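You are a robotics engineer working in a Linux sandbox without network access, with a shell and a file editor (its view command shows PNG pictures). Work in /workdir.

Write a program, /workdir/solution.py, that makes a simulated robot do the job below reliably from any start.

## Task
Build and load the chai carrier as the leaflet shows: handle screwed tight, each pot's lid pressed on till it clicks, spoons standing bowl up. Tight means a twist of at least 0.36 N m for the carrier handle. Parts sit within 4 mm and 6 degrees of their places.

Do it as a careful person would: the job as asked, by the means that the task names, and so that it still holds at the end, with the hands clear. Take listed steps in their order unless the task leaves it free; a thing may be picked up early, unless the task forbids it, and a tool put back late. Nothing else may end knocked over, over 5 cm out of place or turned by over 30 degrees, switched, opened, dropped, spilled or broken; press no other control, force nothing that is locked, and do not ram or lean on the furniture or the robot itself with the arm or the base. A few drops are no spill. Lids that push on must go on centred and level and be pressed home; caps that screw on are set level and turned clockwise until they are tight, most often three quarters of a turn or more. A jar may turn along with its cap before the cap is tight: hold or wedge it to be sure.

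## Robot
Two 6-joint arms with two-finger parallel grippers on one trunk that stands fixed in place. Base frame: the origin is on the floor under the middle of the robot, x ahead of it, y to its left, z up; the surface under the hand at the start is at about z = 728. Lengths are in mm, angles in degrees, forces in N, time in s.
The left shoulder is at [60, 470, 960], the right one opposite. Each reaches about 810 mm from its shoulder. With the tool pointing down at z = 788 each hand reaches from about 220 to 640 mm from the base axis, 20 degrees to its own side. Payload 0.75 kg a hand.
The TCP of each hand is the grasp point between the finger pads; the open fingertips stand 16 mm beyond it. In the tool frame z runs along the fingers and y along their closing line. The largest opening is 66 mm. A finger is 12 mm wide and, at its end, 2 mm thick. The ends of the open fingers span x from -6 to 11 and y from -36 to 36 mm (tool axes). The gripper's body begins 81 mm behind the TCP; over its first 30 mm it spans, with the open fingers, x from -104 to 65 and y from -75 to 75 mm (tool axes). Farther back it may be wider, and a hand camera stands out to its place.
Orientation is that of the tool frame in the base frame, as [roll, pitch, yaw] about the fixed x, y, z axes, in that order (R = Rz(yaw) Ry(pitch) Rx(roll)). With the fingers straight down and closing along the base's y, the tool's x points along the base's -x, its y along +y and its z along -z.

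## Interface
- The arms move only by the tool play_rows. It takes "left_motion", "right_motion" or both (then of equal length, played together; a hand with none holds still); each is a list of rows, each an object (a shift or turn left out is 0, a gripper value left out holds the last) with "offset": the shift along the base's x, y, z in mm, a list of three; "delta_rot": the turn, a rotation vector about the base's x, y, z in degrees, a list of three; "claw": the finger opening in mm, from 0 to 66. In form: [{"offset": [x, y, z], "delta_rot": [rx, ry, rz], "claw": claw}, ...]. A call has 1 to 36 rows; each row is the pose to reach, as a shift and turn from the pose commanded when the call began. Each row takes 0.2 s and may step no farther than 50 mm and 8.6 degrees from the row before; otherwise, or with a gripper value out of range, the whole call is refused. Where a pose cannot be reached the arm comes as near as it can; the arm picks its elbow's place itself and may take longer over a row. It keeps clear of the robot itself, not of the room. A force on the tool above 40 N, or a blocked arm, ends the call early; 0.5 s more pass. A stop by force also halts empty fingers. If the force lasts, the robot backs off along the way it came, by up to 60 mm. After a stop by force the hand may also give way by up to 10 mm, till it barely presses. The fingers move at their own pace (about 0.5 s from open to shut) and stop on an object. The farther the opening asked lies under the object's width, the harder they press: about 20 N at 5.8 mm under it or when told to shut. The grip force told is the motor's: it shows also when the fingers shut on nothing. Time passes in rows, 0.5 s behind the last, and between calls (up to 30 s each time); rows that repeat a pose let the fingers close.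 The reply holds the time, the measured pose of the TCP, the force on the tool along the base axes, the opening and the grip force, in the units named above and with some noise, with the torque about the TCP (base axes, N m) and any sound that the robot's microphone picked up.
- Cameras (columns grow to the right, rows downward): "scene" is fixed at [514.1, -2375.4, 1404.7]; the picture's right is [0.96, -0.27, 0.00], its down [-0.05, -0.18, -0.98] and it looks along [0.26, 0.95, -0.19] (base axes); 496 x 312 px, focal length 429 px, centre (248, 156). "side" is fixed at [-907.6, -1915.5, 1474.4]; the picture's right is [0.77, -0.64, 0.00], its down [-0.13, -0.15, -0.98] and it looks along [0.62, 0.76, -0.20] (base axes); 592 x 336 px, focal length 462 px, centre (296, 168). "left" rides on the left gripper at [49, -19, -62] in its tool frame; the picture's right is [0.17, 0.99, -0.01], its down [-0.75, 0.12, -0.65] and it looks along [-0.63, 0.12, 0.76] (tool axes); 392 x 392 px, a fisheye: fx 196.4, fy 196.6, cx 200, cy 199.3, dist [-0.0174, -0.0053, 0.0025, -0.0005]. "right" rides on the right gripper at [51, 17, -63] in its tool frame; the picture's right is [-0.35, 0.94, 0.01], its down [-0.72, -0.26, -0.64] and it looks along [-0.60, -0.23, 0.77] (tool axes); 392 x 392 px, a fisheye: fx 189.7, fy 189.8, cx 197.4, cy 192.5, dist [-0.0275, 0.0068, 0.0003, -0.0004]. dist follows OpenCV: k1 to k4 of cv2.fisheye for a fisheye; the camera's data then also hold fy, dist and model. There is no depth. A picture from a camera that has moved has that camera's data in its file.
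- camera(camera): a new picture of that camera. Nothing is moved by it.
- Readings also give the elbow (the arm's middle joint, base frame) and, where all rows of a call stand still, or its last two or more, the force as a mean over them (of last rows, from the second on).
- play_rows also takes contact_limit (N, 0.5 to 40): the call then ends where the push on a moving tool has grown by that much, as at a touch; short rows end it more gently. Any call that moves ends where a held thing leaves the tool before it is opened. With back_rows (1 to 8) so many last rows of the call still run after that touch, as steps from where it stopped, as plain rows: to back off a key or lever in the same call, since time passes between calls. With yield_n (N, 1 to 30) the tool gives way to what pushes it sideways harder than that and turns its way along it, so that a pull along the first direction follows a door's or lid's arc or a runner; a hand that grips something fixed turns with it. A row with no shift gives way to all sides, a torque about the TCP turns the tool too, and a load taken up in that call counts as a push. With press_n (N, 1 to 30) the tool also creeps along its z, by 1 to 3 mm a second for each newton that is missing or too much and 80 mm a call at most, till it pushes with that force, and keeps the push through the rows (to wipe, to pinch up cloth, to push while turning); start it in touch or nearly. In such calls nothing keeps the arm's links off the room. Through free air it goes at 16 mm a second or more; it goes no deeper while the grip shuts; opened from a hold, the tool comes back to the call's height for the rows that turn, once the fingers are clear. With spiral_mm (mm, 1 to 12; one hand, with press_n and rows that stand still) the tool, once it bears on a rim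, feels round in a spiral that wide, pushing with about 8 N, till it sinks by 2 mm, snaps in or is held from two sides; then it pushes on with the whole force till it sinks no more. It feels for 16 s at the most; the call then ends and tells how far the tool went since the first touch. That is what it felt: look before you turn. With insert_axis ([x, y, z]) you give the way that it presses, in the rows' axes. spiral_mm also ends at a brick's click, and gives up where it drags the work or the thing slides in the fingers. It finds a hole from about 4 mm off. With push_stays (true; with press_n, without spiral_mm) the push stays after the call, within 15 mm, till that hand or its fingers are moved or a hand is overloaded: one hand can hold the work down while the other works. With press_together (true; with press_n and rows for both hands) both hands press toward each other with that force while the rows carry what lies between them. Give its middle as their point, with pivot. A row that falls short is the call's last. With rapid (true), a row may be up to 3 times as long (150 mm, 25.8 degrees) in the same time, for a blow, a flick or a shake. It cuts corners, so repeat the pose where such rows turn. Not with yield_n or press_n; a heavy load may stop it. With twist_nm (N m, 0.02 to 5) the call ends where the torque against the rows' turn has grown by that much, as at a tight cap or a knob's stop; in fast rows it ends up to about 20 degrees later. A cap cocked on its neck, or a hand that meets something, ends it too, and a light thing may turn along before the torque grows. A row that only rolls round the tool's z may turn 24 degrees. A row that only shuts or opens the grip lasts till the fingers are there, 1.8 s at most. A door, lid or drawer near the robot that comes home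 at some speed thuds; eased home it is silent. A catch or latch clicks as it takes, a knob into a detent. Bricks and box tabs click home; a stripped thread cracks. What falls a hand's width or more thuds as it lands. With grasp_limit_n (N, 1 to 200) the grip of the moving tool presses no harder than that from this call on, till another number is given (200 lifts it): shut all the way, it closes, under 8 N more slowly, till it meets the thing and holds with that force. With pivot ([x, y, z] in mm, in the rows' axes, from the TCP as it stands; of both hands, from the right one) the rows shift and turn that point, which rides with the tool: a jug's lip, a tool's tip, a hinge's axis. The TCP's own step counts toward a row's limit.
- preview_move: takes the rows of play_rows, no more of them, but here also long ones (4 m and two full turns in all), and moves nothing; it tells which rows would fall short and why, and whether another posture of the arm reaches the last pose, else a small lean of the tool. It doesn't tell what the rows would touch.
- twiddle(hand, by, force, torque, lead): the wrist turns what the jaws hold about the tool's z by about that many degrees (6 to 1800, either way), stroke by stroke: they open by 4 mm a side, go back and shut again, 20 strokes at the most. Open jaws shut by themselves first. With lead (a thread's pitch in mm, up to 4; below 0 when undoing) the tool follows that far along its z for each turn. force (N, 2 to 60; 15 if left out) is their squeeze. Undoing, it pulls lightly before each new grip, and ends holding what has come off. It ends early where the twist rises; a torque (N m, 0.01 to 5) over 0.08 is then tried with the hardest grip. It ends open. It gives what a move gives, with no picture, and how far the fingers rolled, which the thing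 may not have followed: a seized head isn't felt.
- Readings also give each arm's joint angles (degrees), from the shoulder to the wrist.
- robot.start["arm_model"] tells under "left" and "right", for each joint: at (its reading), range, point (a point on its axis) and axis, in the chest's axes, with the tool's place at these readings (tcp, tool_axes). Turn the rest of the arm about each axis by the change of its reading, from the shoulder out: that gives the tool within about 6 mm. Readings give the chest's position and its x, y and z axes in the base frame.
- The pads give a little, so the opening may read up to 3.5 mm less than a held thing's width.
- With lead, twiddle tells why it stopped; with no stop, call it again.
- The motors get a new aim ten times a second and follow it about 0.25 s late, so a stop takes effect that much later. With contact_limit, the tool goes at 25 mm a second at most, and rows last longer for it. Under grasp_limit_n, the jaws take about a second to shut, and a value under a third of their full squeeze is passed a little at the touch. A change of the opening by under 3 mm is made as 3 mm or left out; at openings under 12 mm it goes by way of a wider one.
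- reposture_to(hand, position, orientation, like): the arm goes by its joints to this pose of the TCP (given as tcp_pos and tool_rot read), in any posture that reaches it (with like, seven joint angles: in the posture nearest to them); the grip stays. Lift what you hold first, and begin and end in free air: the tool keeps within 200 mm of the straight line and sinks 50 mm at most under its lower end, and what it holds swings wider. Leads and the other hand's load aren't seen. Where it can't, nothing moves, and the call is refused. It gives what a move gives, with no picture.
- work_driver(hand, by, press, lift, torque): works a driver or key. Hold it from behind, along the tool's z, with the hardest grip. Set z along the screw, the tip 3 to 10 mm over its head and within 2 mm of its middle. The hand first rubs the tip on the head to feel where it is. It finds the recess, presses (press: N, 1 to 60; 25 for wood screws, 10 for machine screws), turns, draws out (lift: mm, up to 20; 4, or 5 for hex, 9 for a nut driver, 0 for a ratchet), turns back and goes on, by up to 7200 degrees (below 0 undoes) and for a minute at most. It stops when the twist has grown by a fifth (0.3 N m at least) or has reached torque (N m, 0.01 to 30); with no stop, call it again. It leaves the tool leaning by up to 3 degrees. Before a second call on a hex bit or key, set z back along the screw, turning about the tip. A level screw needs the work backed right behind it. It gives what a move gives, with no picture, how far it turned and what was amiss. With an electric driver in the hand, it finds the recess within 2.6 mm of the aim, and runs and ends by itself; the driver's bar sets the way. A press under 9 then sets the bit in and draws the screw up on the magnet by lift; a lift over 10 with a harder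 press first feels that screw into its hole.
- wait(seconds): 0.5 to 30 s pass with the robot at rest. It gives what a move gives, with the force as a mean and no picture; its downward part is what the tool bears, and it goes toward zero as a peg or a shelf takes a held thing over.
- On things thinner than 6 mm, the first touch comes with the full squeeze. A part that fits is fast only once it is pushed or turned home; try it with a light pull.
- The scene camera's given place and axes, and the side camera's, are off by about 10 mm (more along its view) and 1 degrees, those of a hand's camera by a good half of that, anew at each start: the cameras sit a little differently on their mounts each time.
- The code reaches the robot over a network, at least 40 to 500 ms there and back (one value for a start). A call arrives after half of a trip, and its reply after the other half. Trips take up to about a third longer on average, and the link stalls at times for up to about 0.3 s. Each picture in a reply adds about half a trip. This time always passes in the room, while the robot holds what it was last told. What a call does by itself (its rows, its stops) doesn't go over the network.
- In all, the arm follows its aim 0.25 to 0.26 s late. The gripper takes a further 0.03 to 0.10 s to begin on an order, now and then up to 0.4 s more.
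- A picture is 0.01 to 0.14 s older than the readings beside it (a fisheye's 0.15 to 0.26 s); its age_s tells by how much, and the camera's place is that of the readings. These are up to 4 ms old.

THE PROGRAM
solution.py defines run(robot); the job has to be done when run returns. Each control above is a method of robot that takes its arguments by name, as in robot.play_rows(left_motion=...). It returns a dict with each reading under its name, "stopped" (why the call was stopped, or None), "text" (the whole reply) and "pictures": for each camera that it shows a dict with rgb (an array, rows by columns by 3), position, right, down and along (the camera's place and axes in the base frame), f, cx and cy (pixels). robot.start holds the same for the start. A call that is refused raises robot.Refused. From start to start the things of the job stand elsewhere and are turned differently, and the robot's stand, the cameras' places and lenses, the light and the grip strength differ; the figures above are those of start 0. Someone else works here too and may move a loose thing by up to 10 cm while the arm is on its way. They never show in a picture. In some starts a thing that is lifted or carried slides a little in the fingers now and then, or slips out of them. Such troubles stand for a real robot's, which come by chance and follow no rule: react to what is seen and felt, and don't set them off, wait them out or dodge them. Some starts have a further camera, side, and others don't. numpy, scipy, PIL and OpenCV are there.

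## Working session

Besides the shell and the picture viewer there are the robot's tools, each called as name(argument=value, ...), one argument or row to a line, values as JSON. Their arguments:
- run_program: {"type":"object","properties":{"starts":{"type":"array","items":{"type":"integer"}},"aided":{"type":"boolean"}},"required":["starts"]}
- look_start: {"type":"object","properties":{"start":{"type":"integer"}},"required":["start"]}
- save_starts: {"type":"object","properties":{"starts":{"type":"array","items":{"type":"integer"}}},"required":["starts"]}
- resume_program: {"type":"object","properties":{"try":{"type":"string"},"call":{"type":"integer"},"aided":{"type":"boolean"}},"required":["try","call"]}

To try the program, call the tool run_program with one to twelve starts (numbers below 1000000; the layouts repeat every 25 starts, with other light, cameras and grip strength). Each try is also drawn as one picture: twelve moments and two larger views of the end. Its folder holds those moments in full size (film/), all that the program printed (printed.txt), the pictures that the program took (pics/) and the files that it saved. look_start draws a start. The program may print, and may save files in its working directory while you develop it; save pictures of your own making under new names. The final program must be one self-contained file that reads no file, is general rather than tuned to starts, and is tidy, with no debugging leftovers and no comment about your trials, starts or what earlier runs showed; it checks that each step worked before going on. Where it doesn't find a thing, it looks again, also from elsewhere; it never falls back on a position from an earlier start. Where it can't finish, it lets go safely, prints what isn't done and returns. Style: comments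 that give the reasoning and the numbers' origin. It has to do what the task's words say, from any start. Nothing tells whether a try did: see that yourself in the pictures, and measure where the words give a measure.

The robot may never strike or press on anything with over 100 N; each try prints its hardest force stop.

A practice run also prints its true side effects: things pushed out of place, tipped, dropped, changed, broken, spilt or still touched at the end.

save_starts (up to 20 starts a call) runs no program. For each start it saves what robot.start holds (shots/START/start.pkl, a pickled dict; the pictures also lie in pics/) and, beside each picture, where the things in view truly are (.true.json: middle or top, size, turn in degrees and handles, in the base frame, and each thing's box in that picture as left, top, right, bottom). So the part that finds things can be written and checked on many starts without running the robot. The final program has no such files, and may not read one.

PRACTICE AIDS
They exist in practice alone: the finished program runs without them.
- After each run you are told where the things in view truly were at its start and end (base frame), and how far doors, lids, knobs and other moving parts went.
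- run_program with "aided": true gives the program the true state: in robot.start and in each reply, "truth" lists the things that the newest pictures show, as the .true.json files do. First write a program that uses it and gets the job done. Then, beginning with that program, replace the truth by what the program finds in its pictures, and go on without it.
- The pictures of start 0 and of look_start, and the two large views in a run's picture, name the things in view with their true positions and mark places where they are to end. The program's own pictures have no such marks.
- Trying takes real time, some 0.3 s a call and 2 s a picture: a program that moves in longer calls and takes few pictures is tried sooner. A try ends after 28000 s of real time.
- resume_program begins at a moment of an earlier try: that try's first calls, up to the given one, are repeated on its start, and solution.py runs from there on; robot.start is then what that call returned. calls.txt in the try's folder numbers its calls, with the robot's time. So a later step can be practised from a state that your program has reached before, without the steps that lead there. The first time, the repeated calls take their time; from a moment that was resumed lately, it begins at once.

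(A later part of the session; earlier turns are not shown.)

```bash
cd /workdir && cat src/80_job.py src/90_run.py
```

```text
# --------------------------------------------------------------------------------------
# The job.
# --------------------------------------------------------------------------------------
CARRIER_BODY = box((-165, 165), (-77, 77), (0, PLATE_SEAT))


def sink_plate(room, arm, target):
    """Lower the plate over the stud and then the pins; tells whether it got there. Where it
    lands on them it is stirred, aimed 5 mm deeper, which makes some 2 N. A harder push tips it
    in the fingers while the hand sinks on, so only the camera can tell how far it has got."""
    plate = arm.held
    for height in (60, 36, 36, 36):
        room.travel(arm, arm.solve(shift(height * Z) @ target @ inv(arm.in_hand))[0])
        check_hold(room, arm)
        if height < 40 and lean(plate.pose) < 3:
            break
    hand = inv(level(plate.pose, origin(plate.pose)[2])) @ arm.pose  # a slight sag is left as it is
    arm.settle(shift(32 * Z) @ target @ hand, within=0.6)
    circles = [shift(radius * heading(np.arange(0, 361, 40))) for radius in (1, 1.6, 2.2, 3)]
    turns = [turn(2, angle * np.array([0.5, 1, 0, -0.5, -1])) for angle in (0.6, 1.2, 2)]
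    for top, stirs in ((STUD_TOP, circles), (PIN_TOP, turns)):
        landed = top + 3 - PLATE_SEAT  # the plate is 3 mm thick
        goal = shift((landed - 5) * Z) @ target
        for stir in (*stirs, None):
            arm.move(shift(-1.5 * Z) @ goal @ hand, step=2.5)
            check_hold(room, arm)
            note('SINK', landed, (origin(arm.pose) - origin(target @ hand)), untwist(inv(target) @ plate.pose), rel('ring plate'))  #DEV
            if (origin(plate.pose) - origin(target))[2] < landed - 2:
                break
            if stir is None or lean(plate.pose) > 10:
                arm.move(shift(36 * Z) @ target @ hand, step=5)
                return False
            arm.follow(arm.solve(goal @ stir @ hand)[0])
    arm.move(target @ hand, step=2.5)
    return True


def lift_plate(room, plan, sagging):
    """Lift the plate till its lowest edge is clear of the rest. One that is to sag is held
    lightly meanwhile, so that it does so now, with that edge on the rest, and not on the way."""
    arm, plate, loosest = plan.arm, plan.thing, 20
    grasp(room, plan)
    for _ in range(10):
        if apply(plate.pose, plate.shape.corners)[:, 2].min() < room.table + PLATE_REST + 8:
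            arm.move(shift(25 * Z) @ arm.pose, step=5, grasp_limit_n=20 if sagging else 200)
        elif sagging and lean(arm.in_hand) > 180 - 34 and loosest > 8:
            loosest -= 4
            arm.grip(0, grasp_limit_n=loosest)
        else:
            break
        check_hold(room, arm)
    arm.grip(0, grasp_limit_n=200)


def fit_plate(room):
    """The held plate hides the base, so the empty hand goes there first to measure it. From
    then on the other hand's camera tells by how much the base has moved."""
    base, plate = room.one("base"), room.one("plate")
    seats = shift(PLATE_SEAT * Z) @ HALF_TURN
    sagging = min(arm.strength() for arm in room.arms) < FIRM_GRIP
    plan = Plan(room, plate, base.pose @ seats, grips=SAGGING_GRIPS if sagging else None)
    arm, views = plan.arm, []
    find_carrier(room, arm.partner)
    watched = base.pose
    get_ready(room, plan)
    for rise in (85, 35):
        room.travel(arm, room.raised(arm, arm.solve(plan.target @ plan.end_grip)[0], rise)[-1])
        views.append(arm.look())
    if not locate_carrier(room, views, STUD_TOP * Z):
        raise Trouble("the base is not where it was")
    correction = base.pose @ inv(watched)
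    note('correction', sagging, untwist(inv(watched) @ base.pose))  #DEV
    lift_plate(room, plan, sagging)
    aside = arm.q
    for aim in AIMS:
        room.travel(arm, aside)
        move_carrier(room, inv(correction) @ base.pose)
        find_carrier(room, arm.partner)
        room.park(arm.partner)
        note('watched', untwist(inv(watched) @ base.pose), tsay('base'))  #DEV
        move_carrier(room, correction @ (base.pose if apart(base.pose, watched) > 1.5 else watched))
        target = best_place(room, arm, base.pose @ seats)
        if sink_plate(room, arm, shift(aim) @ target):
            break
    else:
        raise Trouble("the plate does not go over the stud and the pins")
    release(arm)
    found = refit(Thing("plate", target), [arm.look()], slack=(6, 6, 6, 4, 4, 4), reaches=(10, 8, 6, 4, 3, 2))
    plate.pose, off = found.pose, untwist(inv(target) @ found.pose)
    note('INSPECT plate', found.merit, off, rel('ring plate'))  #DEV
    if found.merit < 1 or abs(off[2]) > 4.5 or norm(off[3:5]) > 2.5:  # on one pin it would lean by 3 degrees
        raise Trouble("the plate does not lie flat on the sleeve")
    plate.seat = inv(base.pose) @ target
    move_carrier(room, level(plate.pose @ inv(plate.seat), origin(base.pose)[2]))


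def straight_way(start, goal, step):
    return np.array([between(start, goal, part) for part in np.linspace(0, 1, int(apart(start, goal) / step) + 2)])


def tow_way(room, goal):
    """Poses by which the carrier slides to about the goal, keeping as far as it can from
    what stands beside its way. Found stage by stage on a lattice."""
    line = straight_way(room.one("base").pose, goal, 8)
    side, yaw = combos(np.arange(-60, 61, 4), np.arange(-22.5, 23, 1.5))
    poses = line[:, None] @ shift(np.outer(side, X)) @ turn(2, yaw)
    others = room.obstacles(room.carrier() + room.all("rest"))
    gaps = np.array([clearance(row, [CARRIER_BODY], others) for row in poses])
    costs = np.exp(-gaps / 4) + 0.01 * ((side / 30)**2 + (yaw / 10)**2)

    def excess(arm, points, reach):
        return np.maximum(norm((points - origin(arm.shoulder))[..., :2]) - reach, 0)

    # In the end, one hand has to stand upright over the stud, and one that reaches the spoons
    # has to get round behind the handle. The reaches follow from the arm's links.
    ends, spoons = poses[-1], room.one("block").middle
    costs[-1] = 4 * costs[-1] + 0.1 * np.min([excess(arm, origin(ends), 555) for arm in room.arms], 0) + 0.02 * np.min(
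        [excess(arm, spoons, 740) + excess(arm, origin(ends @ shift([-150 * arm.sign, 58, 0])), 530) for arm in room.arms], 0)
    steps = cdist(*[np.c_[side / 4, yaw / 1.5]] * 2)
    steps = np.where(steps < 1.5, 0.004 * steps, np.inf)
    total, came = np.where((side == 0) & (yaw == 0), 0, np.inf), []
    for cost in costs[1:]:
        came.append((total + steps).argmin(1))
        total = (total + steps).min(1) + cost
    way = [total.argmin()]
    for before in came[::-1]:
        way.insert(0, before[way[0]])
    note('tow gap', gaps[np.arange(len(way)), way].min())  #DEV
    return poses[np.arange(len(way)), way]


def slide_carrier(room, arm, way, hand):
    """Take the hand along with the carrier, keeping its pose in the carrier's axes."""
    q, ok = arm.solve(way @ hand)
    if not ok.all():
        raise Trouble("the carrier's way is out of reach")
    arm.follow(q[1:])
    arm.follow([2 * q[-1] - arm.q])  # the soft arm lags under the drag: go on by as much
    note('towed', untwist(inv(arm.true_pose(q[-1])) @ arm.pose), tsay('base'), tsay('handle'))  #DEV
    arm.follow([arm.q])
    move_carrier(room, level(arm.pose @ inv(hand), room.table))


def rest_spots(room, stations, spots=None):
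    """Where the plate's rest may go, on the given spots or anywhere free, and what will be in
    the way when it is taken from there: the carrier at the stations, with its handle and with
    the glasses, or with the pots too if the glasses are in by now."""
    rest, filled = room.one("rest"), BIG_HOLES[:6 if room.loose("glass") else 8]
    load = np.vstack([SHAPES["base"].spheres, SHAPES["plate"].spheres + [0, 0, PLATE_SEAT, 0],
                      rod(40 * Z, 150 * Z, 6, 10), spheres(ring(172 * Z, 32, 16)[:, :3], 10)]
                     + [rod(hole + 30 * Z, hole + 80 * Z, 33, 15) for hole in filled])
    later = np.vstack([room.obstacles(room.carrier() + [rest])]
                      + [spheres(apply(pose, load[:, :3]), load[:, 3]) for pose in stations])
    if spots is None:
        spots = free_spots(room, rest, later, 4)
    return (spots[:, None] @ HALF_TURN).reshape(-1, 4, 4), later


def move_rest(room, stations, spots=None, limit=None):
    """Put the rest elsewhere; with a limit, only if that can be done at a lower cost."""
    spots, later = rest_spots(room, stations, spots)
    plan = Plan(room, room.one("rest"), spots, later=later)
    if limit is None or plan.cost < limit:
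        pick(room, plan)
        put_down(room, plan.arm, plan.target)


def rests_in_way(room, way):
    return [rest for rest in room.all("rest") if clearance(way, [CARRIER_BODY], rest.spheres()).min() < 0]


def tow_plan(room, arm, way):
    plate = room.one("plate")
    others = room.obstacles(room.carrier() + rests_in_way(room, way))
    return Plan(room, plate, way[-1:] @ plate.seat, [arm], others, grips=WEB_GRIPS)


def tow(room, arm, way):
    """Pull the carrier along by its plate. Should the fingers lose it, they take it anew,
    since half way the carrier leaves no spot for the rest in the other hand."""
    base, goal = room.one("base"), way[-1]
    for _ in range(3):
        try:
            grasp(room, tow_plan(room, arm, way))
            slide_carrier(room, arm, way, inv(way[0]) @ arm.pose)
        except Trouble as trouble:
            print(f"While pulling the carrier: {trouble}.")
            room.failed.append(arm.pose)
        release(arm, 20)
        if not locate_carrier(room, [arm.look()]):
            find_carrier(room, arm)
        if apart(base.pose, goal) < 25:
            return room.park(arm)
        way = tow_way(room, goal)
    raise Trouble("the carrier does not come along")


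def bring_near(room):
    """The base stands too far off for an upright hand, so it takes the place of the rest: one
    hand holds the rest up while the other pulls the carrier by its plate."""
    base = room.one("base")
    if not room.homes:
        room.wanted["rest"] = 1
        take_stock(room, [view for arm in room.arms for view in room.look_at(arm, room.centre)], patch(room.centre, 200))
        room.homes = {name: level(room.one(name).pose, room.table) for name in ("rest", "base")}
    if len(room.arms) == 1:  # then it stands right before that arm
        return
    near, far = room.homes["rest"], room.homes["base"]
    # Nearer than x = 358, a hand would not fit between the carrier and the robot's deck.
    goal = between(near, far, max(358 - origin(near)[0], 0) / (origin(far) - origin(near))[0])
    rest, way = room.one("rest"), tow_way(room, goal)
    if apart(way[0], way[-1]) < 25:
        return
    pulls = {arm: tow_plan(room, arm, way).cost for arm in room.arms}
    spots, later = rest_spots(room, way[-1:])
    lift = min((Plan(room, rest, spots, [arm], later) for arm in room.arms), key=lambda plan: plan.cost + pulls[plan.arm.partner])
    cost = lift.cost + pulls[lift.arm.partner]
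    if cost > 7 and rests_in_way(room, way):  # one of the hands is hard put to it: is there room beside the way?
        move_rest(room, way[::-4], limit=cost - min(pulls.values()))
    if not rests_in_way(room, way):
        return tow(room, min(pulls, key=pulls.get), way)
    pick(room, lift)
    room.park(lift.arm)
    tow(room, lift.arm.partner, way)
    spots, later = rest_spots(room, [base.pose])
    put_down(room, lift.arm, best_place(room, lift.arm, np.vstack([spots, [lift.target]]), later))


def pushing_hands(plate, best):
    """Poses of the shut fingers in touch with the plate's near edge: at the best spot along
    it, or else at those where the load leaves most room."""
    hands = Grips(*[([x, -84, -11], np.arange(20, 161, 10), TILTS[1:9], 16, 0, 0, abs(x - best) / 15)
                    for x in (best, 0, -85, 85)])
    for _ in range(4):
        gaps = clearance(hands.poses, finger_pieces(0), rod([-120, -74, -2], [120, -74, -2], 0, 2))
        hands.poses = shift(np.outer(gaps, Y)) @ hands.poses
    hands.poses = inv(plate.seat) @ shift(PLATE_SEAT * Z) @ hands.poses  # the plate may lie either way round
    return hands


def push_toward(room, home):
    """Push the carrier on by 50 mm at most, along a line through its middle. A line that passes
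    beside the middle steers it, as if its friction acted 130 mm out."""
    base, plate = room.one("base"), room.one("plate")
    x, y, _, _, _, yaw = untwist(inv(base.pose) @ home)
    slant = np.clip(x / max(y, 25), -0.35, 0.35)  # more, and the fingers would slide along the edge
    way = base.pose @ shift(np.outer(np.linspace(-12, np.clip(y - 12, 25, 50), 9), [slant, 1, 0]))
    hands = pushing_hands(plate, -74 * slant + np.clip(130**2 * np.radians(yaw) / max(y, 80), -70, 70))
    plan = Plan(room, plate, way[-1:] @ plate.seat, later=room.obstacles(room.carrier()), grips=hands)
    note('PUSH', plan.arm.side, plan.cost, x, y, yaw, 180 - lean(plan.grip), bearing(axis_of(plan.grip)), origin(plan.grip))  #DEV
    if plan.cost == np.inf:
        raise Trouble("no hand can get at the carrier's edge")
    arm, hand = plan.arm, plate.seat @ plan.grip
    room.park(arm.partner)
    arm.grip(0)
    room.travel(arm, arm.solve(shift(30 * Z) @ way[0] @ hand)[0])
    arm.settle(way[0] @ hand, within=2.5, tries=2)
    slide_carrier(room, arm, way, hand)
    arm.move(base.pose @ shift([0, -25, 25]) @ hand, step=10)
    find_carrier(room)


def clear_way(room, limit=None):
    """Take the rest out of the carrier's way home. This is tried as soon as the glasses have
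    left room for it, since pots are handed from arm to arm on that ground."""
    base = room.one("base")
    way = straight_way(base.pose, room.homes["base"], 40)
    if rests_in_way(room, way):
        move_rest(room, [*(way @ shift(12 * X)), *(way @ shift(-12 * X)), base.pose @ shift(-50 * Y)], limit=limit)


def put_back(room):
    """Push the carrier home, since a grip on the handle might work it loose; then bring the
    rest home. The task allows 50 mm, of which half is left for errors."""
    base, rest, homes = room.one("base"), room.one("rest"), room.homes
    for _ in range(10):
        _, y, _, _, _, yaw = untwist(inv(base.pose) @ homes["base"])
        if y < (23 if abs(yaw) < 15 else -5):  # one that is askew may go a little beyond
            break
        clear_way(room)
        push_toward(room, homes["base"])
    if apart(base.pose, homes["base"]) > 40:
        raise Trouble("the carrier has not got back to its place")
    if apart(rest.pose, homes["rest"]) > 30:
        spots = homes["rest"] @ shift(box((0, -15, 15), (0, -15, 15), [0]))
        gaps = clearance(spots, rest.shape.pieces, room.obstacles([rest]))
        move_rest(room, [base.pose], spots[:1] if gaps[0] > 20 else spots[gaps >= min(gaps.max(), 6)])


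def bowl_offset(room, spoon):
    """How far the bowl of a spoon in the carrier stands off the upright through its hole. It is
    seen from three sides, and each camera's place is taken from the plate in its picture."""
    base, views = room.one("base"), look_round(room, spoon.middle)
    cameras = {view: inv(base.pose) @ view.pose for view in views if locate_carrier(room, [view], apply(spoon.seat, 35 * Z))}
    for view, pose in cameras.items():
        view.pose = base.pose @ pose
    foot = apply(base.pose, origin(spoon.seat))
    found = max((refit(Thing("spoon", shift(foot) @ twist(np.r_[0, 0, 0, tilt]) @ turn(2, yaw)), list(cameras),
                       room.resting(spoon), (1, 1, 0.5, 2, 2, 20), foot, (4, 3, 2, 2))
                 for tilt in (0 * Z, *(4 * heading(np.arange(0, 360, 60)))) for yaw in range(0, 180, 45)),
                key=lambda found: found.merit)
    note('BOWL', len(views), len(cameras), found.merit, ((apply(found.pose, BOWL_MIDDLE) - foot) @ base.pose[:3, :3])[:2], rel('spoon', origin(spoon.seat)))  #DEV
    record('bowl', [(v.index, v.pose) for v in cameras], found.pose, base.pose, origin(spoon.seat))  #DEV
    if found.merit < 1:
        raise Trouble("the spoon's bowl is not seen")
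    spoon.seat = inv(base.pose) @ shift(foot) @ turn(2, bearing(axis_of(found.pose, 0)))
    return (apply(found.pose, BOWL_MIDDLE) - foot) * [1, 1, 0]


def lead_bowl(room, spoon, off):
    """Lead a spoon's bowl a little past the upright, to where its tip is, in a pinch so light
    that it swivels and does not drag the carrier. Tells whether a hand could get at it."""
    base, stroke = room.one("base"), -off - 2.5 * unit(off)
    spoon.pose, room.reserve = shift(off) @ base.pose @ spoon.seat, 1
    plan = Plan(room, spoon, shift([stroke]) @ spoon.pose, later=room.obstacles([spoon]), grips=BOWL_GRIPS)
    note('PLAN', plan.arm.side, plan.cost, 180 - lean(spoon.pose @ plan.grip), plan.opening, origin(plan.grip)[2])  #DEV
    if plan.cost == np.inf:
        return False
    get_ready(room, plan)
    arm, hand = plan.arm, inv(base.pose) @ spoon.pose @ plan.grip
    room.travel(arm, arm.solve(base.pose @ hand @ shift(-BACK * Z))[0])
    if not locate_carrier(room, [arm.look()], apply(spoon.seat, 35 * Z)):
        raise Trouble("the carrier is not where it was")
    reach_for(arm, spoon, base.pose @ hand)
    arm.grip(0, grasp_limit_n=3)
    note('pinched', arm.width, rel('spoon', origin(spoon.seat)))  #DEV
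    arm.settle(shift(stroke) @ base.pose @ hand, within=1, tries=3)
    note('moved', origin(arm.pose) - origin(base.pose @ hand) - stroke, rel('spoon', origin(spoon.seat)))  #DEV
    release(arm, plan.opening - arm.width)
    return True


def right_spoons(room):
    """A spoon leans by up to 6 degrees where its tip has gone to the other side of the socket.
    With its bowl over 5.5 mm aside, its middle may be beyond the task's 4 mm."""
    for spoon in [spoon for _, spot in SPOONS for spoon in seated_at(room, "spoon", spot)]:
        off, tries = bowl_offset(room, spoon), 0
        while norm(off) > 5.5 and tries < 6 and lead_bowl(room, spoon, off):
            off, tries = bowl_offset(room, spoon), tries + 1
        if norm(off) > 5.5:
            print(f"A spoon leans in its hole, with its bowl {norm(off):.0f} mm aside.")


# The task asks for 0.36 N m. The wrist's own friction reads as 0.1 more, and a margin is added.
TIGHT = 0.62
PITCH = 1.25  # an M8 thread


def turn_bar(arm, push):
    """One stroke clockwise, a call at a time since a thread comes tight within a few degrees.
    Gives the twist at its end."""
    arm.follow([arm.q], effort=pushing(arm, -push * Z))
    twist_felt = 0.0
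    while twist_felt < TIGHT and arm.q[5] < 156:
        arm.play([arm.command @ turn(2, min(16 if twist_felt < 0.2 else 2.5, 160 - arm.q[5]))])
        twist_felt = arm.reply[arm.side + "_torque"][2]
        if twist_felt > .17: note('twist', arm.q[5], *feel(arm), tsay('handle'), tsay('base'))  #DEV
    arm.follow([arm.q - 0.5 * np.eye(6)[5]])
    return twist_felt


def on_bar(arm, handle):
    """The upright grip on the handle's bar that leaves the wrist most room to turn it."""
    grips = [frame(apply(handle.pose, (BAR_HEIGHT + 3) * Z), -Z, way * axis_of(handle.pose, 0)) for way in (1, -1)]
    q, ok = arm.solve(np.array(grips))
    return grips[np.where(ok & (q[:, 5] > -160), q[:, 5], np.inf).argmin()]


def stand_handle(room, handle, height, along):
    """Note how high the handle stands on the stud, and which way its bar points."""
    base = room.one("base")
    handle.seat = shift(height * Z) @ turn(2, bearing(along) - bearing(axis_of(base.pose, 0)))
    handle.pose = base.pose @ handle.seat


def find_bar(room, arm, handle):
    """Look how the handle stands on the stud; it may have turned any way."""
    views, height = [arm.look()], origin(handle.seat)[2]
    found = max((refit(Thing("handle", handle.pose @ turn(2, yaw)), views, slack=(5, 5, 3, 1, 1, 12))
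                 for yaw in range(0, 180, 9)), key=lambda found: found.merit)
    note('bar', found.merit, apply(inv(room.one("base").pose), origin(found.pose)), bearing(axis_of(found.pose, 0)), tsay('handle'))  #DEV
    record('seen', views[0].index, 'handle', found.pose)  #DEV
    if found.merit < 1:
        if height > PLATE_SEAT:  # it has not been turned yet, so it may have toppled
            handle.seat, room.in_work = None, handle
        raise Trouble("the handle is not seen on the stud")
    stand_handle(room, handle, height, axis_of(found.pose, 0))
    handle.pose = found.pose


def screw_on_handle(room):
    """One hand holds the carrier by its plate while the other turns the bar from above. A hand
    that works alone presses the carrier onto the table instead: 8 N hold it against some 1 N m."""
    insert(room, "handle", THREAD_START * Z)
    handle, plate = room.one("handle"), room.one("plate")
    arm = room.nearest_arm(handle.middle)
    holders = [other for other in room.arms if other is not arm]
    if holders:
        room.fixtures.append(rod(apply(handle.pose, 270 * Z), apply(handle.pose, 370 * Z), 130, 30))  # the turning hand
        plan = Plan(room, plate, plate.pose[None], holders, grips=WEB_GRIPS)
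        room.fixtures.pop()
        grasp(room, plan)
    arm.grip(44)
    room.travel(arm, arm.solve(shift(BACK * Z) @ on_bar(arm, handle))[0])
    find_bar(room, arm, handle)
    goal = on_bar(arm, handle)
    room.travel(arm, arm.solve(shift(BACK * Z) @ goal)[0])
    for _ in range(14):  # half a turn each; the thread is about four turns long
        arm.move(goal, step=10)
        arm.settle(goal, within=1.2, tries=2)
        if not 13 < arm.grip(0) < 23:
            raise Trouble("the fingers missed the handle's bar")
        begin = arm.q[5]
        tight = turn_bar(arm, 3 if holders else 8) >= TIGHT
        note('stroke', arm.q[5], origin(arm.pose) - origin(goal), *feel(arm), tsay('handle'), tsay('base'))  #DEV
        goal = goal @ turn(2, arm.q[5] - begin) @ shift((arm.q[5] - begin) / 360 * PITCH * Z)
        stand_handle(room, handle, PLATE_SEAT, axis_of(goal, 0))
        arm.grip(44)
        arm.move(shift(32 * Z) @ goal, step=12)
        if tight:
            break
        arm.follow(np.linspace(arm.q, arm.q - 180 * np.eye(6)[5], 24))
        goal = goal @ turn(2, 180)
    if holders:
        release(holders[0], 20)
        move_carrier(room, plate.pose @ inv(plate.seat))
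    else:
        find_carrier(room)
    if not tight:
        raise Trouble("the handle turns but does not come tight")


# The leaflet's steps. Far holes are filled before near ones, which would be in the hand's way.
POTS = (("white", 40), ("green", -40))
SPOONS = list(zip(("far", "near"), SPOON_HOLES + SPOON_SEAT * Z))
STEPS = [
    ("the sleeve on the stud", insert, "sleeve", TRAY_FLOOR * Z),
    ("the ring plate on the base", fit_plate),
    ("the carrier within reach", bring_near),
    ("the handle screwed on tight", screw_on_handle),
    *[(f"glass {i + 1} in its hole", insert, "glass", spot)
      for i, spot in enumerate(box((50, -50, -128), (40, -40), [TRAY_FLOOR]))],
    ("the plate's rest out of the way", clear_way, np.inf),
    *[(f"the {colour} pot in its hole", insert, colour + " pot", [128, y, TRAY_FLOOR]) for colour, y in POTS],
    *[(f"the {colour} lid pressed on", insert, colour + " lid", [128, y, 66]) for colour, y in POTS],
    *[(f"the {which} spoon in its hole", insert, "spoon", spot) for which, spot in SPOONS],
]
# These are done even where the work had to be broken off.
LAST_STEPS = [
    ("the carrier and the plate's rest back in their places", put_back),
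    ("the spoons' lean checked", right_spoons),
]


# --------------------------------------------------------------------------------------
# Running the steps, and recovering from trouble.
# --------------------------------------------------------------------------------------
def set_aside(room, arm):
    """Put what is held back where it came from, or else on any free spot."""
    thing = arm.held
    turns = ANY_TURN if thing.kind in ROUND else HALF_TURN
    spots = arm.taken_from[None]
    if thing.kind not in ("plate", "spoon"):  # these two go nowhere but on their rest or block
        spots = spots[clearance(spots, thing.shape.pieces, room.obstacles()) > 0]
        spots = np.vstack([spots, free_spots(room, thing, room.obstacles())])
    put_down(room, arm, best_place(room, arm, (spots[:, None] @ turns).reshape(-1, 4, 4)))


def set_down_anyhow(room, arm):
    """The last resort: go over the spot that the thing came from, if there is a way, and lower
    it till it rests on whatever is below, or as far as the arm can."""
    arm.guess_command()
    arm.fix_command()
    hands = np.array([arm.taken_from @ inv(arm.in_hand), arm.taken_at])  # as it stood, or as it was taken
    q, ok = arm.solve(shift(np.outer((0, 30, 70, 120, 200), Z)) @ hands[:, None])
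    for goal in [goal for goal in q[:, 1:][ok[:, 1:] & ok[:, :1]] if room.route(arm, goal) is not None][:1]:
        with contextlib.suppress(Trouble):
            room.travel(arm, goal)
    if arm.held:
        lowest = apply(arm.pose @ arm.in_hand, arm.held.shape.corners)[:, 2].min()
        with contextlib.suppress(Trouble):
            lower(arm, shift((room.table - lowest) * Z) @ arm.pose)
    release(arm)


def clear_hands(room):
    """Let go of everything without dropping it, and take the hands away."""
    for arm in sorted(room.arms, key=lambda arm: bool(arm.held and arm.held.seat is None)):
        for unload in (set_aside, set_aside, set_down_anyhow, set_down_anyhow):
            try:
                if arm.held and arm.held.seat is None:
                    unload(room, arm)
                elif not room.is_parked(arm):
                    release(arm)
                room.park(arm)
                break
            except Exception as trouble:
                note('CLEARING', repr(trouble), '>'.join(f.name for f in traceback.extract_tb(trouble.__traceback__)[1:]))  #DEV
                print(f"While clearing the {arm.side} hand: {trouble}.")
                room.failed.append(arm.pose)


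TRIES = 5


def attempt(robot, room, what, step, *args):
    """Do a step; after trouble, let go, see how things stand now, and try again."""
    for tries in range(TRIES):
        try:
            if tries and room.ground is not None:
                look_again(room, everywhere=tries > 1)
            step(room, *args)
            checkpoint(room)  #DEV
            room.failed, room.reserve = [], RESERVE
            return True
        except Exception as trouble:  # also a refused call, or a fit that breaks down on some picture
            print(f"Trouble with {what}: {trouble}.")
            note('TROUBLE', type(trouble).__name__, 'at', '>'.join(f.name for f in traceback.extract_tb(trouble.__traceback__)[1:]))  #DEV
            room.failed += [arm.pose for arm in room.arms if not room.is_parked(arm)]
            clear_hands(room)
    return False


def run(robot):
    room = Room(robot)
    steps = [("the parts found", prepare)] + STEPS
    room, steps = resume(robot, room, steps)  #DEV
    while steps and (attempt(robot, room, *steps[0]) or steps[0][1] is clear_way):  # that one can wait
        steps.pop(0)
    steps += [step for step in LAST_STEPS if room.homes and not attempt(robot, room, *step)]
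    clear_hands(room)
    print("Not done: " + "; ".join(step[0] for step in steps) + "." if steps else "The carrier is built and loaded.")
```

```bash
cd /workdir && cat src/70_skills.py
```

```text
# --------------------------------------------------------------------------------------
# Taking and placing.
# --------------------------------------------------------------------------------------
# Between flat pads a thing can slide down, or swing about the closing line. A swing that is
# tried may be off by half the step to the next; a spoon's thin tip needs the finest steps.
SLIPS = np.c_[tuple(combos((0, 6, 13), (0, 7, -7, 15, -15, 24, -24)))]
SPOON_SLIPS = np.c_[tuple(combos([0], np.arange(-21, 22, 1.5)))]


def pose_in_fingers(room, view, thing, guess):
    """The best Fit of a held thing. One view tells a lean poorly, and things seldom slip; so
    a slip counts only if clearly more of the outline fits with it, and less of it misses."""
    pads = view.tool @ shift([2.5, 0, 10 * (thing.kind not in ROUND)])
    slips, toll, down, slack, reaches = SLIPS, 4, -Z, (4, 0.8, 4, 1.5, 5, 1.5), (6, 4, 3, 2, 2)
    if thing.kind == "handle":  # held at the very tips, it can slide only along its stem
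        down, slack, reaches = -axis_of(guess)[2] * axis_of(guess), (1.5, 1, 1, 3, 8, 3), (10, 7, 5, 3, 2, 2)
    if thing.kind == "spoon":  # only its tip tells a swing
        slips, toll = SPOON_SLIPS if view.sees(origin(guess)) else [], 10
        slack, reaches, view = (0.7, 0.7, 0.7, 0.7, 1, 10), (3, 2, 2), copy.copy(view)
        for hole in [*apply(room.one("block").pose, BLOCK_HOLES + 30 * Z), *apply(room.one("plate").pose, SPOON_HOLES)]:
            view.clear = view.clear & 1 - view.cover(ring(hole, 4.5, 8)[:, :3], 1)  # a hole looks like that tip

    def fitted(slide, swing, slack, toll):
        start = shift(slide * down) @ pads @ turn(1, swing) @ inv(pads) @ guess
        fit = Fit(thing.shape.outline, start, [view], slack, reaches, about=pads)
        score = (fit.share - 0.55) * fit.count  # a right pose has a share of 0.8, a wrong one 0.3
        if thing.kind == "spoon":  # its stem has to show up to the tip, and not beyond
            clearly = stands_out(view, apply(fit.pose, np.outer([3, 6, 9, 12, -7, -10, -13], Z)))[0]
            score += 30 * (clearly[:4].mean() - clearly[4:].min())
        return score - toll, fit

    fits = [fitted(0, 0, (2, 0.8, 2, 0.1, 0.1, 0.1) if thing.kind in ROUND else slack, 0)]
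    fits += [fitted(slide, swing, slack, toll + 0.15 * (slide + abs(swing))) for slide, swing in slips]
    return max(fits, key=lambda pair: pair[0])[1]


def check_hold(room, arm):
    """Look how the thing sits in the fingers, and give the picture."""
    view, thing = arm.look(), arm.held
    record('prior', view.index, thing.name, view.tool @ arm.in_hand)  #DEV
    fit = pose_in_fingers(room, view, thing, view.tool @ arm.in_hand)
    note('hold', thing.name, fit.share, fit.count, untwist(inv(view.tool) @ fit.pose @ inv(arm.in_hand)), arm.width)  #DEV
    if fit.share > 0.4 and thing.kind != "rest":  # that one may sag: the table will right it
        arm.in_hand = inv(view.tool) @ fit.pose
    thing.pose = view.tool @ arm.in_hand
    record('hold', view.index, thing.name, thing.pose)  #DEV
    return view


def look_closely(room, arm, thing):
    """Make sure that a thing is where it is thought to be, and measure it anew."""
    views, slack, about = [arm.look()], None, None
    if thing.stands_in_hole:  # the block shows its place better than the thin spoon does
        block = room.one("block")
        found = refit(block, views, room.resting())
        if found.merit > 1:
            for standing in [spoon for spoon in room.loose("spoon") if spoon.stands_in_hole] + [block]:
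                standing.pose = found.pose @ inv(block.pose) @ standing.pose
        slack, about = (0.3, 0.3, 0.3, 1.2, 1.2, 8), apply(thing.pose, 20 * Z)
    if thing.toppled:  # seen end on, it hardly shows how it is turned
        slack = (8, 8, 1, 0.5, 0.5, 1.5)
    plain = Thing(thing.kind, thing.pose)  # of any colour, since it may be in the hand's shadow
    found = refit(plain, views, room.resting(thing), slack, about)
    if found.merit < 1.4 and not thing.stands_in_hole:
        found = refit_widely(plain, views, room.resting(thing))
    note('seen', thing.name, found.merit, untwist(shift(-thing.middle) @ found.pose @ inv(thing.pose) @ shift(thing.middle)))  #DEV
    record('seen', views[0].index, thing.name, found.pose)  #DEV
    if found.merit < 1:
        raise Trouble(f"the {thing.name} is not where it should be")
    thing.pose = found.pose


def get_ready(room, plan):
    room.in_work = plan.thing
    if plan.cost == np.inf:
        room.reserve = max(room.reserve - 1.75, -1)  # next time, less room will do
        raise Trouble(f"no hand can get at the {plan.thing.name}")
    if not plan.arm.partner.held:
        room.park(plan.arm.partner)
    plan.arm.grip(plan.opening)


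def reach_for(arm, thing, goal):
    """The last stretch of the open fingers' way to a grip."""
    arm.settle(goal @ shift(-36 * Z), within=1.5)
    arm.move(goal, step=8)
    arm.settle(goal, within=1.2, tries=2)
    note('at', untwist(inv(goal) @ arm.pose))  #DEV
    if norm(origin(arm.pose) - origin(goal)) > 7:
        raise Trouble(f"the fingers met something on their way to the {thing.name}")


def grasp(room, plan):
    """Go to a thing, look once more, and close the fingers on it."""
    thing, arm, grip = plan.thing, plan.arm, plan.grip
    note('PLAN', thing.name, arm.side, plan.final, plan.cost, 180 - lean(thing.pose @ grip), 180 - lean(plan.target @ grip), origin(grip), origin(plan.target))  #DEV
    get_ready(room, plan)
    room.travel(arm, arm.solve(thing.pose @ grip @ shift(-BACK * Z))[0])
    look_closely(room, arm, thing)
    reach_for(arm, thing, thing.pose @ grip)
    width = arm.grip(0)
    note('width', width, untwist(inv(thing.pose @ grip) @ arm.pose))  #DEV
    if not max(plan.width - 5.5, 1.5) < width < plan.width + 5:
        raise Trouble(f"the fingers closed to {width} mm on the {thing.name}")
    arm.held, arm.held_width, arm.in_hand = thing, width, inv(arm.pose) @ thing.pose
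    arm.taken_from, arm.taken_at = thing.pose, arm.pose
    arm.in_hand[1, 3] = inv(plan.grip)[1, 3]  # the fingers have centred it


def pushing(arm, force):
    """The change of the motors' aims that makes the hand push with a force."""
    slope = slopes_of(lambda q: origin(arm.true_pose(q)), arm.q)[1]
    return np.degrees(np.degrees(force @ slope) / 1000 / JOINT_STIFFNESS)


def enter(arm, rim):
    """Lower what is held through the pose at which it meets the rim of its seat. Where it
    lands on the rim, feel round in widening circles with a light push till it sinks. Not so
    with a spoon: its tip would stick, and it would only swing in the fingers."""
    radii = {"spoon": (), "lid": (1.2, 2.2, 3.2)}.get(arm.held.kind, (1.0, 1.8, 2.6, 3.5, 4.5))
    arm.settle(shift(3.5 * Z) @ rim, within=0.6)
    note('over', origin(arm.pose) - origin(rim))  #DEV
    arm.move(shift(-6.5 * Z) @ rim, step=2.5)
    for radius in (*radii, None):
        off = origin(arm.pose) - origin(rim)
        note('enter', radius, off, *feel(arm)[:1])  #DEV
        if off[2] < -3.8 or radius is None:
            break
        spots = np.vstack([radius * heading(np.arange(0, 361, 40) + 100 * radius), 0 * Z])
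        arm.follow(arm.solve(shift(spots + off[2] * Z) @ rim)[0], effort=pushing(arm, -4 * Z))
    if off[2] > 0:  # it met the rim early, so it hangs that much lower than was thought
        arm.in_hand = inv(arm.pose) @ shift(-(off[2] + 1) * Z) @ arm.pose @ arm.in_hand
    return off[2] < -3.8


def lower(arm, goal, beyond=3.0):
    """Go down till what is held rests, a little at a time so that nothing is forced. Gives
    how far above the goal the hand has stopped."""
    height = (origin(arm.pose) - origin(goal))[2]
    for aim in np.linspace(height, -beyond, int(abs(height) / 15) + 2)[1:]:
        arm.move(shift(aim * Z) @ goal, step=5)
        height = (origin(arm.pose) - origin(goal))[2]
        if height > aim + 6:
            break
    return height


def centre(arm, goal):
    """A glass or pot has up to 3 mm of play in its hole. Where the hand has strayed in setting
    it down, ease it up and set it down again, aiming off by as much."""
    aim = 0 * Z
    for _ in range(4):
        off = origin(arm.pose) - origin(goal)
        if norm(off[:2]) < 1:
            break
        aim = aim - 0.7 * off * [1, 1, 0]
        arm.move(shift(aim + (off[2] + 4) * Z) @ goal)
        arm.move(shift(aim + min(off[2] - 1.5, -1) * Z) @ goal, step=3)


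# A spoon is let go once its tip is 5 mm into the socket, since the hand has no room lower down.
SPOON_SEAT, SPOON_SLIDE = 6.0, 8.0
THREAD_START = PLATE_SEAT + 5  # the handle drops this far onto the stud before it has to be turned
# How far above its seat a part meets the rim of the hole, the stud, or the pot.
ENTRY = {"glass": PLATE_SEAT - TRAY_FLOOR, "pot": PLATE_SEAT - TRAY_FLOOR, "spoon": PLATE_SEAT - SPOON_SEAT - SPOON_SLIDE,
         "sleeve": STUD_TOP - TRAY_FLOOR, "handle": STUD_TOP - THREAD_START, "lid": 8}


def best_place(room, arm, targets, obstacles=None):
    """Which of the targets suits the way that the thing is held."""
    hold = copy.copy(GRIPS[arm.held.kind])
    hold.poses, hold.widths = inv(arm.in_hand)[None], np.array([arm.width])
    hold.openings = np.minimum(hold.widths + 12, WIDE_OPEN)
    costs = rate(room, arm, arm.held, hold, targets, room.obstacles() if obstacles is None else obstacles)[:, 0]
    if costs.min(initial=np.inf) == np.inf:
        raise Trouble(f"the {arm.held.name} cannot be placed as it is held")
    return targets[costs.argmin()]


def hover(room, arm, seats):
    """Bring what is held over its seat, and look at both till nothing is left to correct.
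    Gives the seat, turned as suits the hand."""
    base, kind, seen = room.one("base"), arm.held.kind, False
    above = (ENTRY[kind] + (30 if kind == "spoon" else 14)) * Z  # its tip has to show clear of the hole
    aside = 0 * Z
    for _ in range(5):
        seat = inv(base.pose) @ best_place(room, arm, base.pose @ seats)
        seats = seats[axis_of(seats, 0) @ axis_of(seat, 0) > 0.8]
        room.travel(arm, arm.solve(base.pose @ shift(aside + above) @ seat @ inv(arm.in_hand))[0])
        view = check_hold(room, arm)
        seen |= locate_carrier(room, [view], origin(seat) + ENTRY[kind] * Z)
        record('carrier', view.index, room.top_of_carrier().name, room.top_of_carrier().pose)  #DEV
        left = untwist(inv(base.pose @ shift(above) @ seat) @ arm.held.pose)
        if seen and norm(left[:3]) < 8 and norm(left[3:]) < 5:
            return seat
        if aside.any() and not seen:
            raise Trouble("the carrier is not where it was")
        aside = 35 * Z * (not seen)  # from higher up it hides less of the carrier
    raise Trouble(f"the {arm.held.name} does not keep still in the fingers")


def release(arm, wider=12):
    """Open a little and draw the fingers back, as far as the arm can."""
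    if arm.held:
        arm.let_go()
    arm.grip(arm.width + wider)
    for back in (BACK, BACK * 0.7, BACK * 0.4):
        path = arm.straight(arm.pose @ shift(-back * Z), step=10)
        if path:
            arm.follow(path)
            break


def pick(room, plan):
    grasp(room, plan)
    plan.arm.move(shift(STROKE[plan.thing.kind] * Z) @ plan.arm.pose, step=10)
    check_hold(room, plan.arm)


# Where the hand aims at each try at a hole: twice where it is seen, then round about that.
AIMS = [0 * Z, 0 * Z, *(2.0 * heading(np.array([0, 120, 240, 60, 180, 300])))]


def put_down(room, arm, target):
    """Set what is held on the table, or a spoon back into its block."""
    thing = arm.held
    depth = 30 * (thing.kind == "spoon" and lean(target) < 20)
    for aim in AIMS if depth else AIMS[:1]:
        room.travel(arm, arm.solve(shift((depth + 20) * Z) @ target @ inv(arm.in_hand))[0])
        check_hold(room, arm)
        goal = shift(aim) @ target @ inv(arm.in_hand)
        down = (not depth or enter(arm, shift(depth * Z) @ goal)) and lower(arm, goal) < (12 if thing.kind == "rest" else 7)
        note('put', origin(arm.pose) - origin(goal))  #DEV
        if down:
            release(arm)
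            thing.pose = target
            return look_closely(room, arm, thing)
        arm.move(shift(20 * Z) @ arm.pose, step=10)
    raise Trouble(f"something is in the way of the {thing.name}")


def make_room(room, thing, targets):
    """A plan that moves the loose part which keeps the hands from a thing, or None."""
    others = [other for other in room.things if other.kind in ROUND and other.seat is None and other is not thing]
    for other in sorted(others, key=lambda other: norm(other.middle - thing.middle))[:4]:
        room.things.remove(other)
        freed = Plan(room, thing, targets, relay=True)
        # It goes neither into that hand's way again, nor into the way that the carrier will slide.
        taken = np.vstack([room.obstacles(), rod(thing.middle, apply(thing.pose @ freed.grip, -HAND * Z), 80, 20),
                           rod(room.centre, origin(room.one("base").pose), 180, 20)])
        room.things.append(other)
        spots = free_spots(room, other, taken) if freed.cost < np.inf else []
        if len(spots):
            plan = Plan(room, other, (spots[:, None] @ ANY_TURN[::2]).reshape(-1, 4, 4))
            if plan.cost < np.inf:
                plan.final = False
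                return plan


def fetch(room, thing, seats):
    """Take a part in a grip that suits one of the seats; if need be, by way of other spots, or
    after moving another. Gives the arm that holds it."""
    for _ in range(5):
        targets = room.one("base").pose @ seats
        plan = Plan(room, thing, targets, relay=True)
        if plan.cost == np.inf:
            plan = make_room(room, thing, targets) or plan
        if plan.final:
            pick(room, plan)
            return plan.arm
        if plan.thing.stands_in_hole:
            spin = inv(thing.pose) @ plan.target
            grasp(room, plan)
            plan.arm.move(thing.pose @ spin @ inv(plan.arm.in_hand))
            release(plan.arm)
        else:
            pick(room, plan)
            put_down(room, plan.arm, plan.target)
    raise Trouble(f"no grip on the {thing.name} leads to its place")


def choose(room, name, targets):
    """Of like parts that suit the targets about equally, one from the right: the glasses'
    holes that are left for later are hard to reach from there."""
    loose = room.loose(name)
    if not loose:
        raise Trouble(f"no loose {name} is to be seen")
    return loose[0] if len(loose) == 1 else min(
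        loose, key=lambda thing: min(Plan(room, thing, targets).cost, 9) + thing.middle[1] / 200)


def seated_at(room, name, spot):
    return [thing for thing in room.all(name) if thing.seat is not None and norm(origin(thing.seat) - spot) < 10]


def insert(room, name, spot):
    """Fetch a part and lower it into its seat at a spot of the carrier."""
    if seated_at(room, name, spot):
        return
    slide = SPOON_SLIDE * Z * (name == "spoon")
    seats = shift(spot + slide) @ ANY_TURN
    thing = choose(room, name, room.one("base").pose @ seats)
    arm = fetch(room, thing, seats)
    for aim in AIMS:
        seat = hover(room, arm, seats)
        goal = shift(aim) @ room.one("base").pose @ seat @ inv(arm.in_hand)
        rim = shift(ENTRY[thing.kind] * Z) @ goal
        arm.heard = ""
        home = enter(arm, rim)
        if home and thing.kind == "lid":
            press_on(arm)
        elif home:
            beyond = 0.5 if thing.kind == "spoon" else 3
            home = lower(arm, goal, beyond) < max(4, 0.2 * ENTRY[thing.kind])
        if home and thing.kind == "handle":  # beside the stud it sinks even deeper, or tips the plate
            thing.pose = arm.pose @ arm.in_hand
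            home = (origin(arm.pose) - origin(goal))[2] > -4.5 and locate_carrier(room, [arm.look()])
        if home and thing.kind in ("glass", "pot", "lid"):
            centre(arm, goal)
        note('down', home, origin(arm.pose) - origin(goal), rel(thing.kind, spot))  #DEV
        if home:
            thing.seat = shift(-slide) @ seat
            release(arm)
            return inspect(room, thing, [arm.look()])
        arm.move(shift(14 * Z) @ rim, step=8)
    raise Trouble(f"the {thing.name} does not go into its place")


def press_on(arm):
    """Press a lid ever harder till it snaps home, which takes 25 N at most."""
    def snapped():
        return "snap" in arm.heard or "click" in arm.heard

    start = arm.pose
    for force in range(6, 43, 4):  # the joints' friction takes up part of it
        note('press', force, origin(arm.pose) - origin(start), *feel(arm)[:2])  #DEV
        if snapped() or arm.reply[arm.side + "_wrist_force"][2] > 33:  # the robot stops at 40
            break
        arm.follow([arm.q], effort=pushing(arm, -force * Z))
    arm.guess_command()  # ease off outright: a hard push may have reset the command unannounced
    arm.fix_command()
    note('eased', origin(arm.pose) - origin(start), *feel(arm)[:2])  #DEV
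    if not snapped():
        arm.move(shift(25 * Z) @ start, step=8)
        raise Trouble(f"the {arm.held.name} does not click home")


def spoon_shows(room, spoon, views):
    """How clearly a spoon is seen to stand in its hole: about 1.2 if it does, 0.4 if not."""
    foot = origin(spoon.pose)
    return spoon_at(foot, views, room.resting(spoon)).merit * np.max(stems(views, patch(foot, 3), room.table))


def inspect(room, thing, views):
    """Make sure that a part which was felt to go home also sits in its seat, within the
    task's 4 mm and 6 degrees. One that is seen out of it, or is not seen from elsewhere
    either, counts as loose again."""
    locate_carrier(room, views, origin(thing.seat))
    thing.pose = room.one("base").pose @ thing.seat
    seated = refit(thing, views, room.resting(), (0.5, 0.5, 0.5, 0.3, 0.3, 10), reaches=(3, 2))
    found = refit(thing, views, room.resting(), (5, 5, 5, 4, 4, 10))
    note('INSPECT', thing.name, seated.merit, found.merit, found.in_view, found.middle - thing.middle, lean(found.pose), rel(thing.kind, origin(thing.seat)))  #DEV
    record('seen', views[0].index, thing.name, found.pose)  #DEV
    astray = found.merit > max(1.4, 2 * seated.merit) and (norm(found.middle - thing.middle) > 4 or lean(found.pose) > 6)
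    if thing.kind == "spoon":  # it topples unless it is in its hole, so it only has to show
        note('spoon shows', spoon_shows(room, thing, views))  #DEV
        astray = spoon_shows(room, thing, views) < 0.55 and spoon_shows(room, thing, look_round(room, thing.middle)) < 0.6
    elif thing.kind != "lid" and max(found.merit, seated.merit) < 1.1:  # a lid's click is proof enough
        astray = refit_widely(thing, look_round(room, thing.middle), room.resting()).merit < 1
    if astray:
        thing.pose, thing.seat = found.pose, None
        raise Trouble(f"the {thing.name} does not sit in its place")
```

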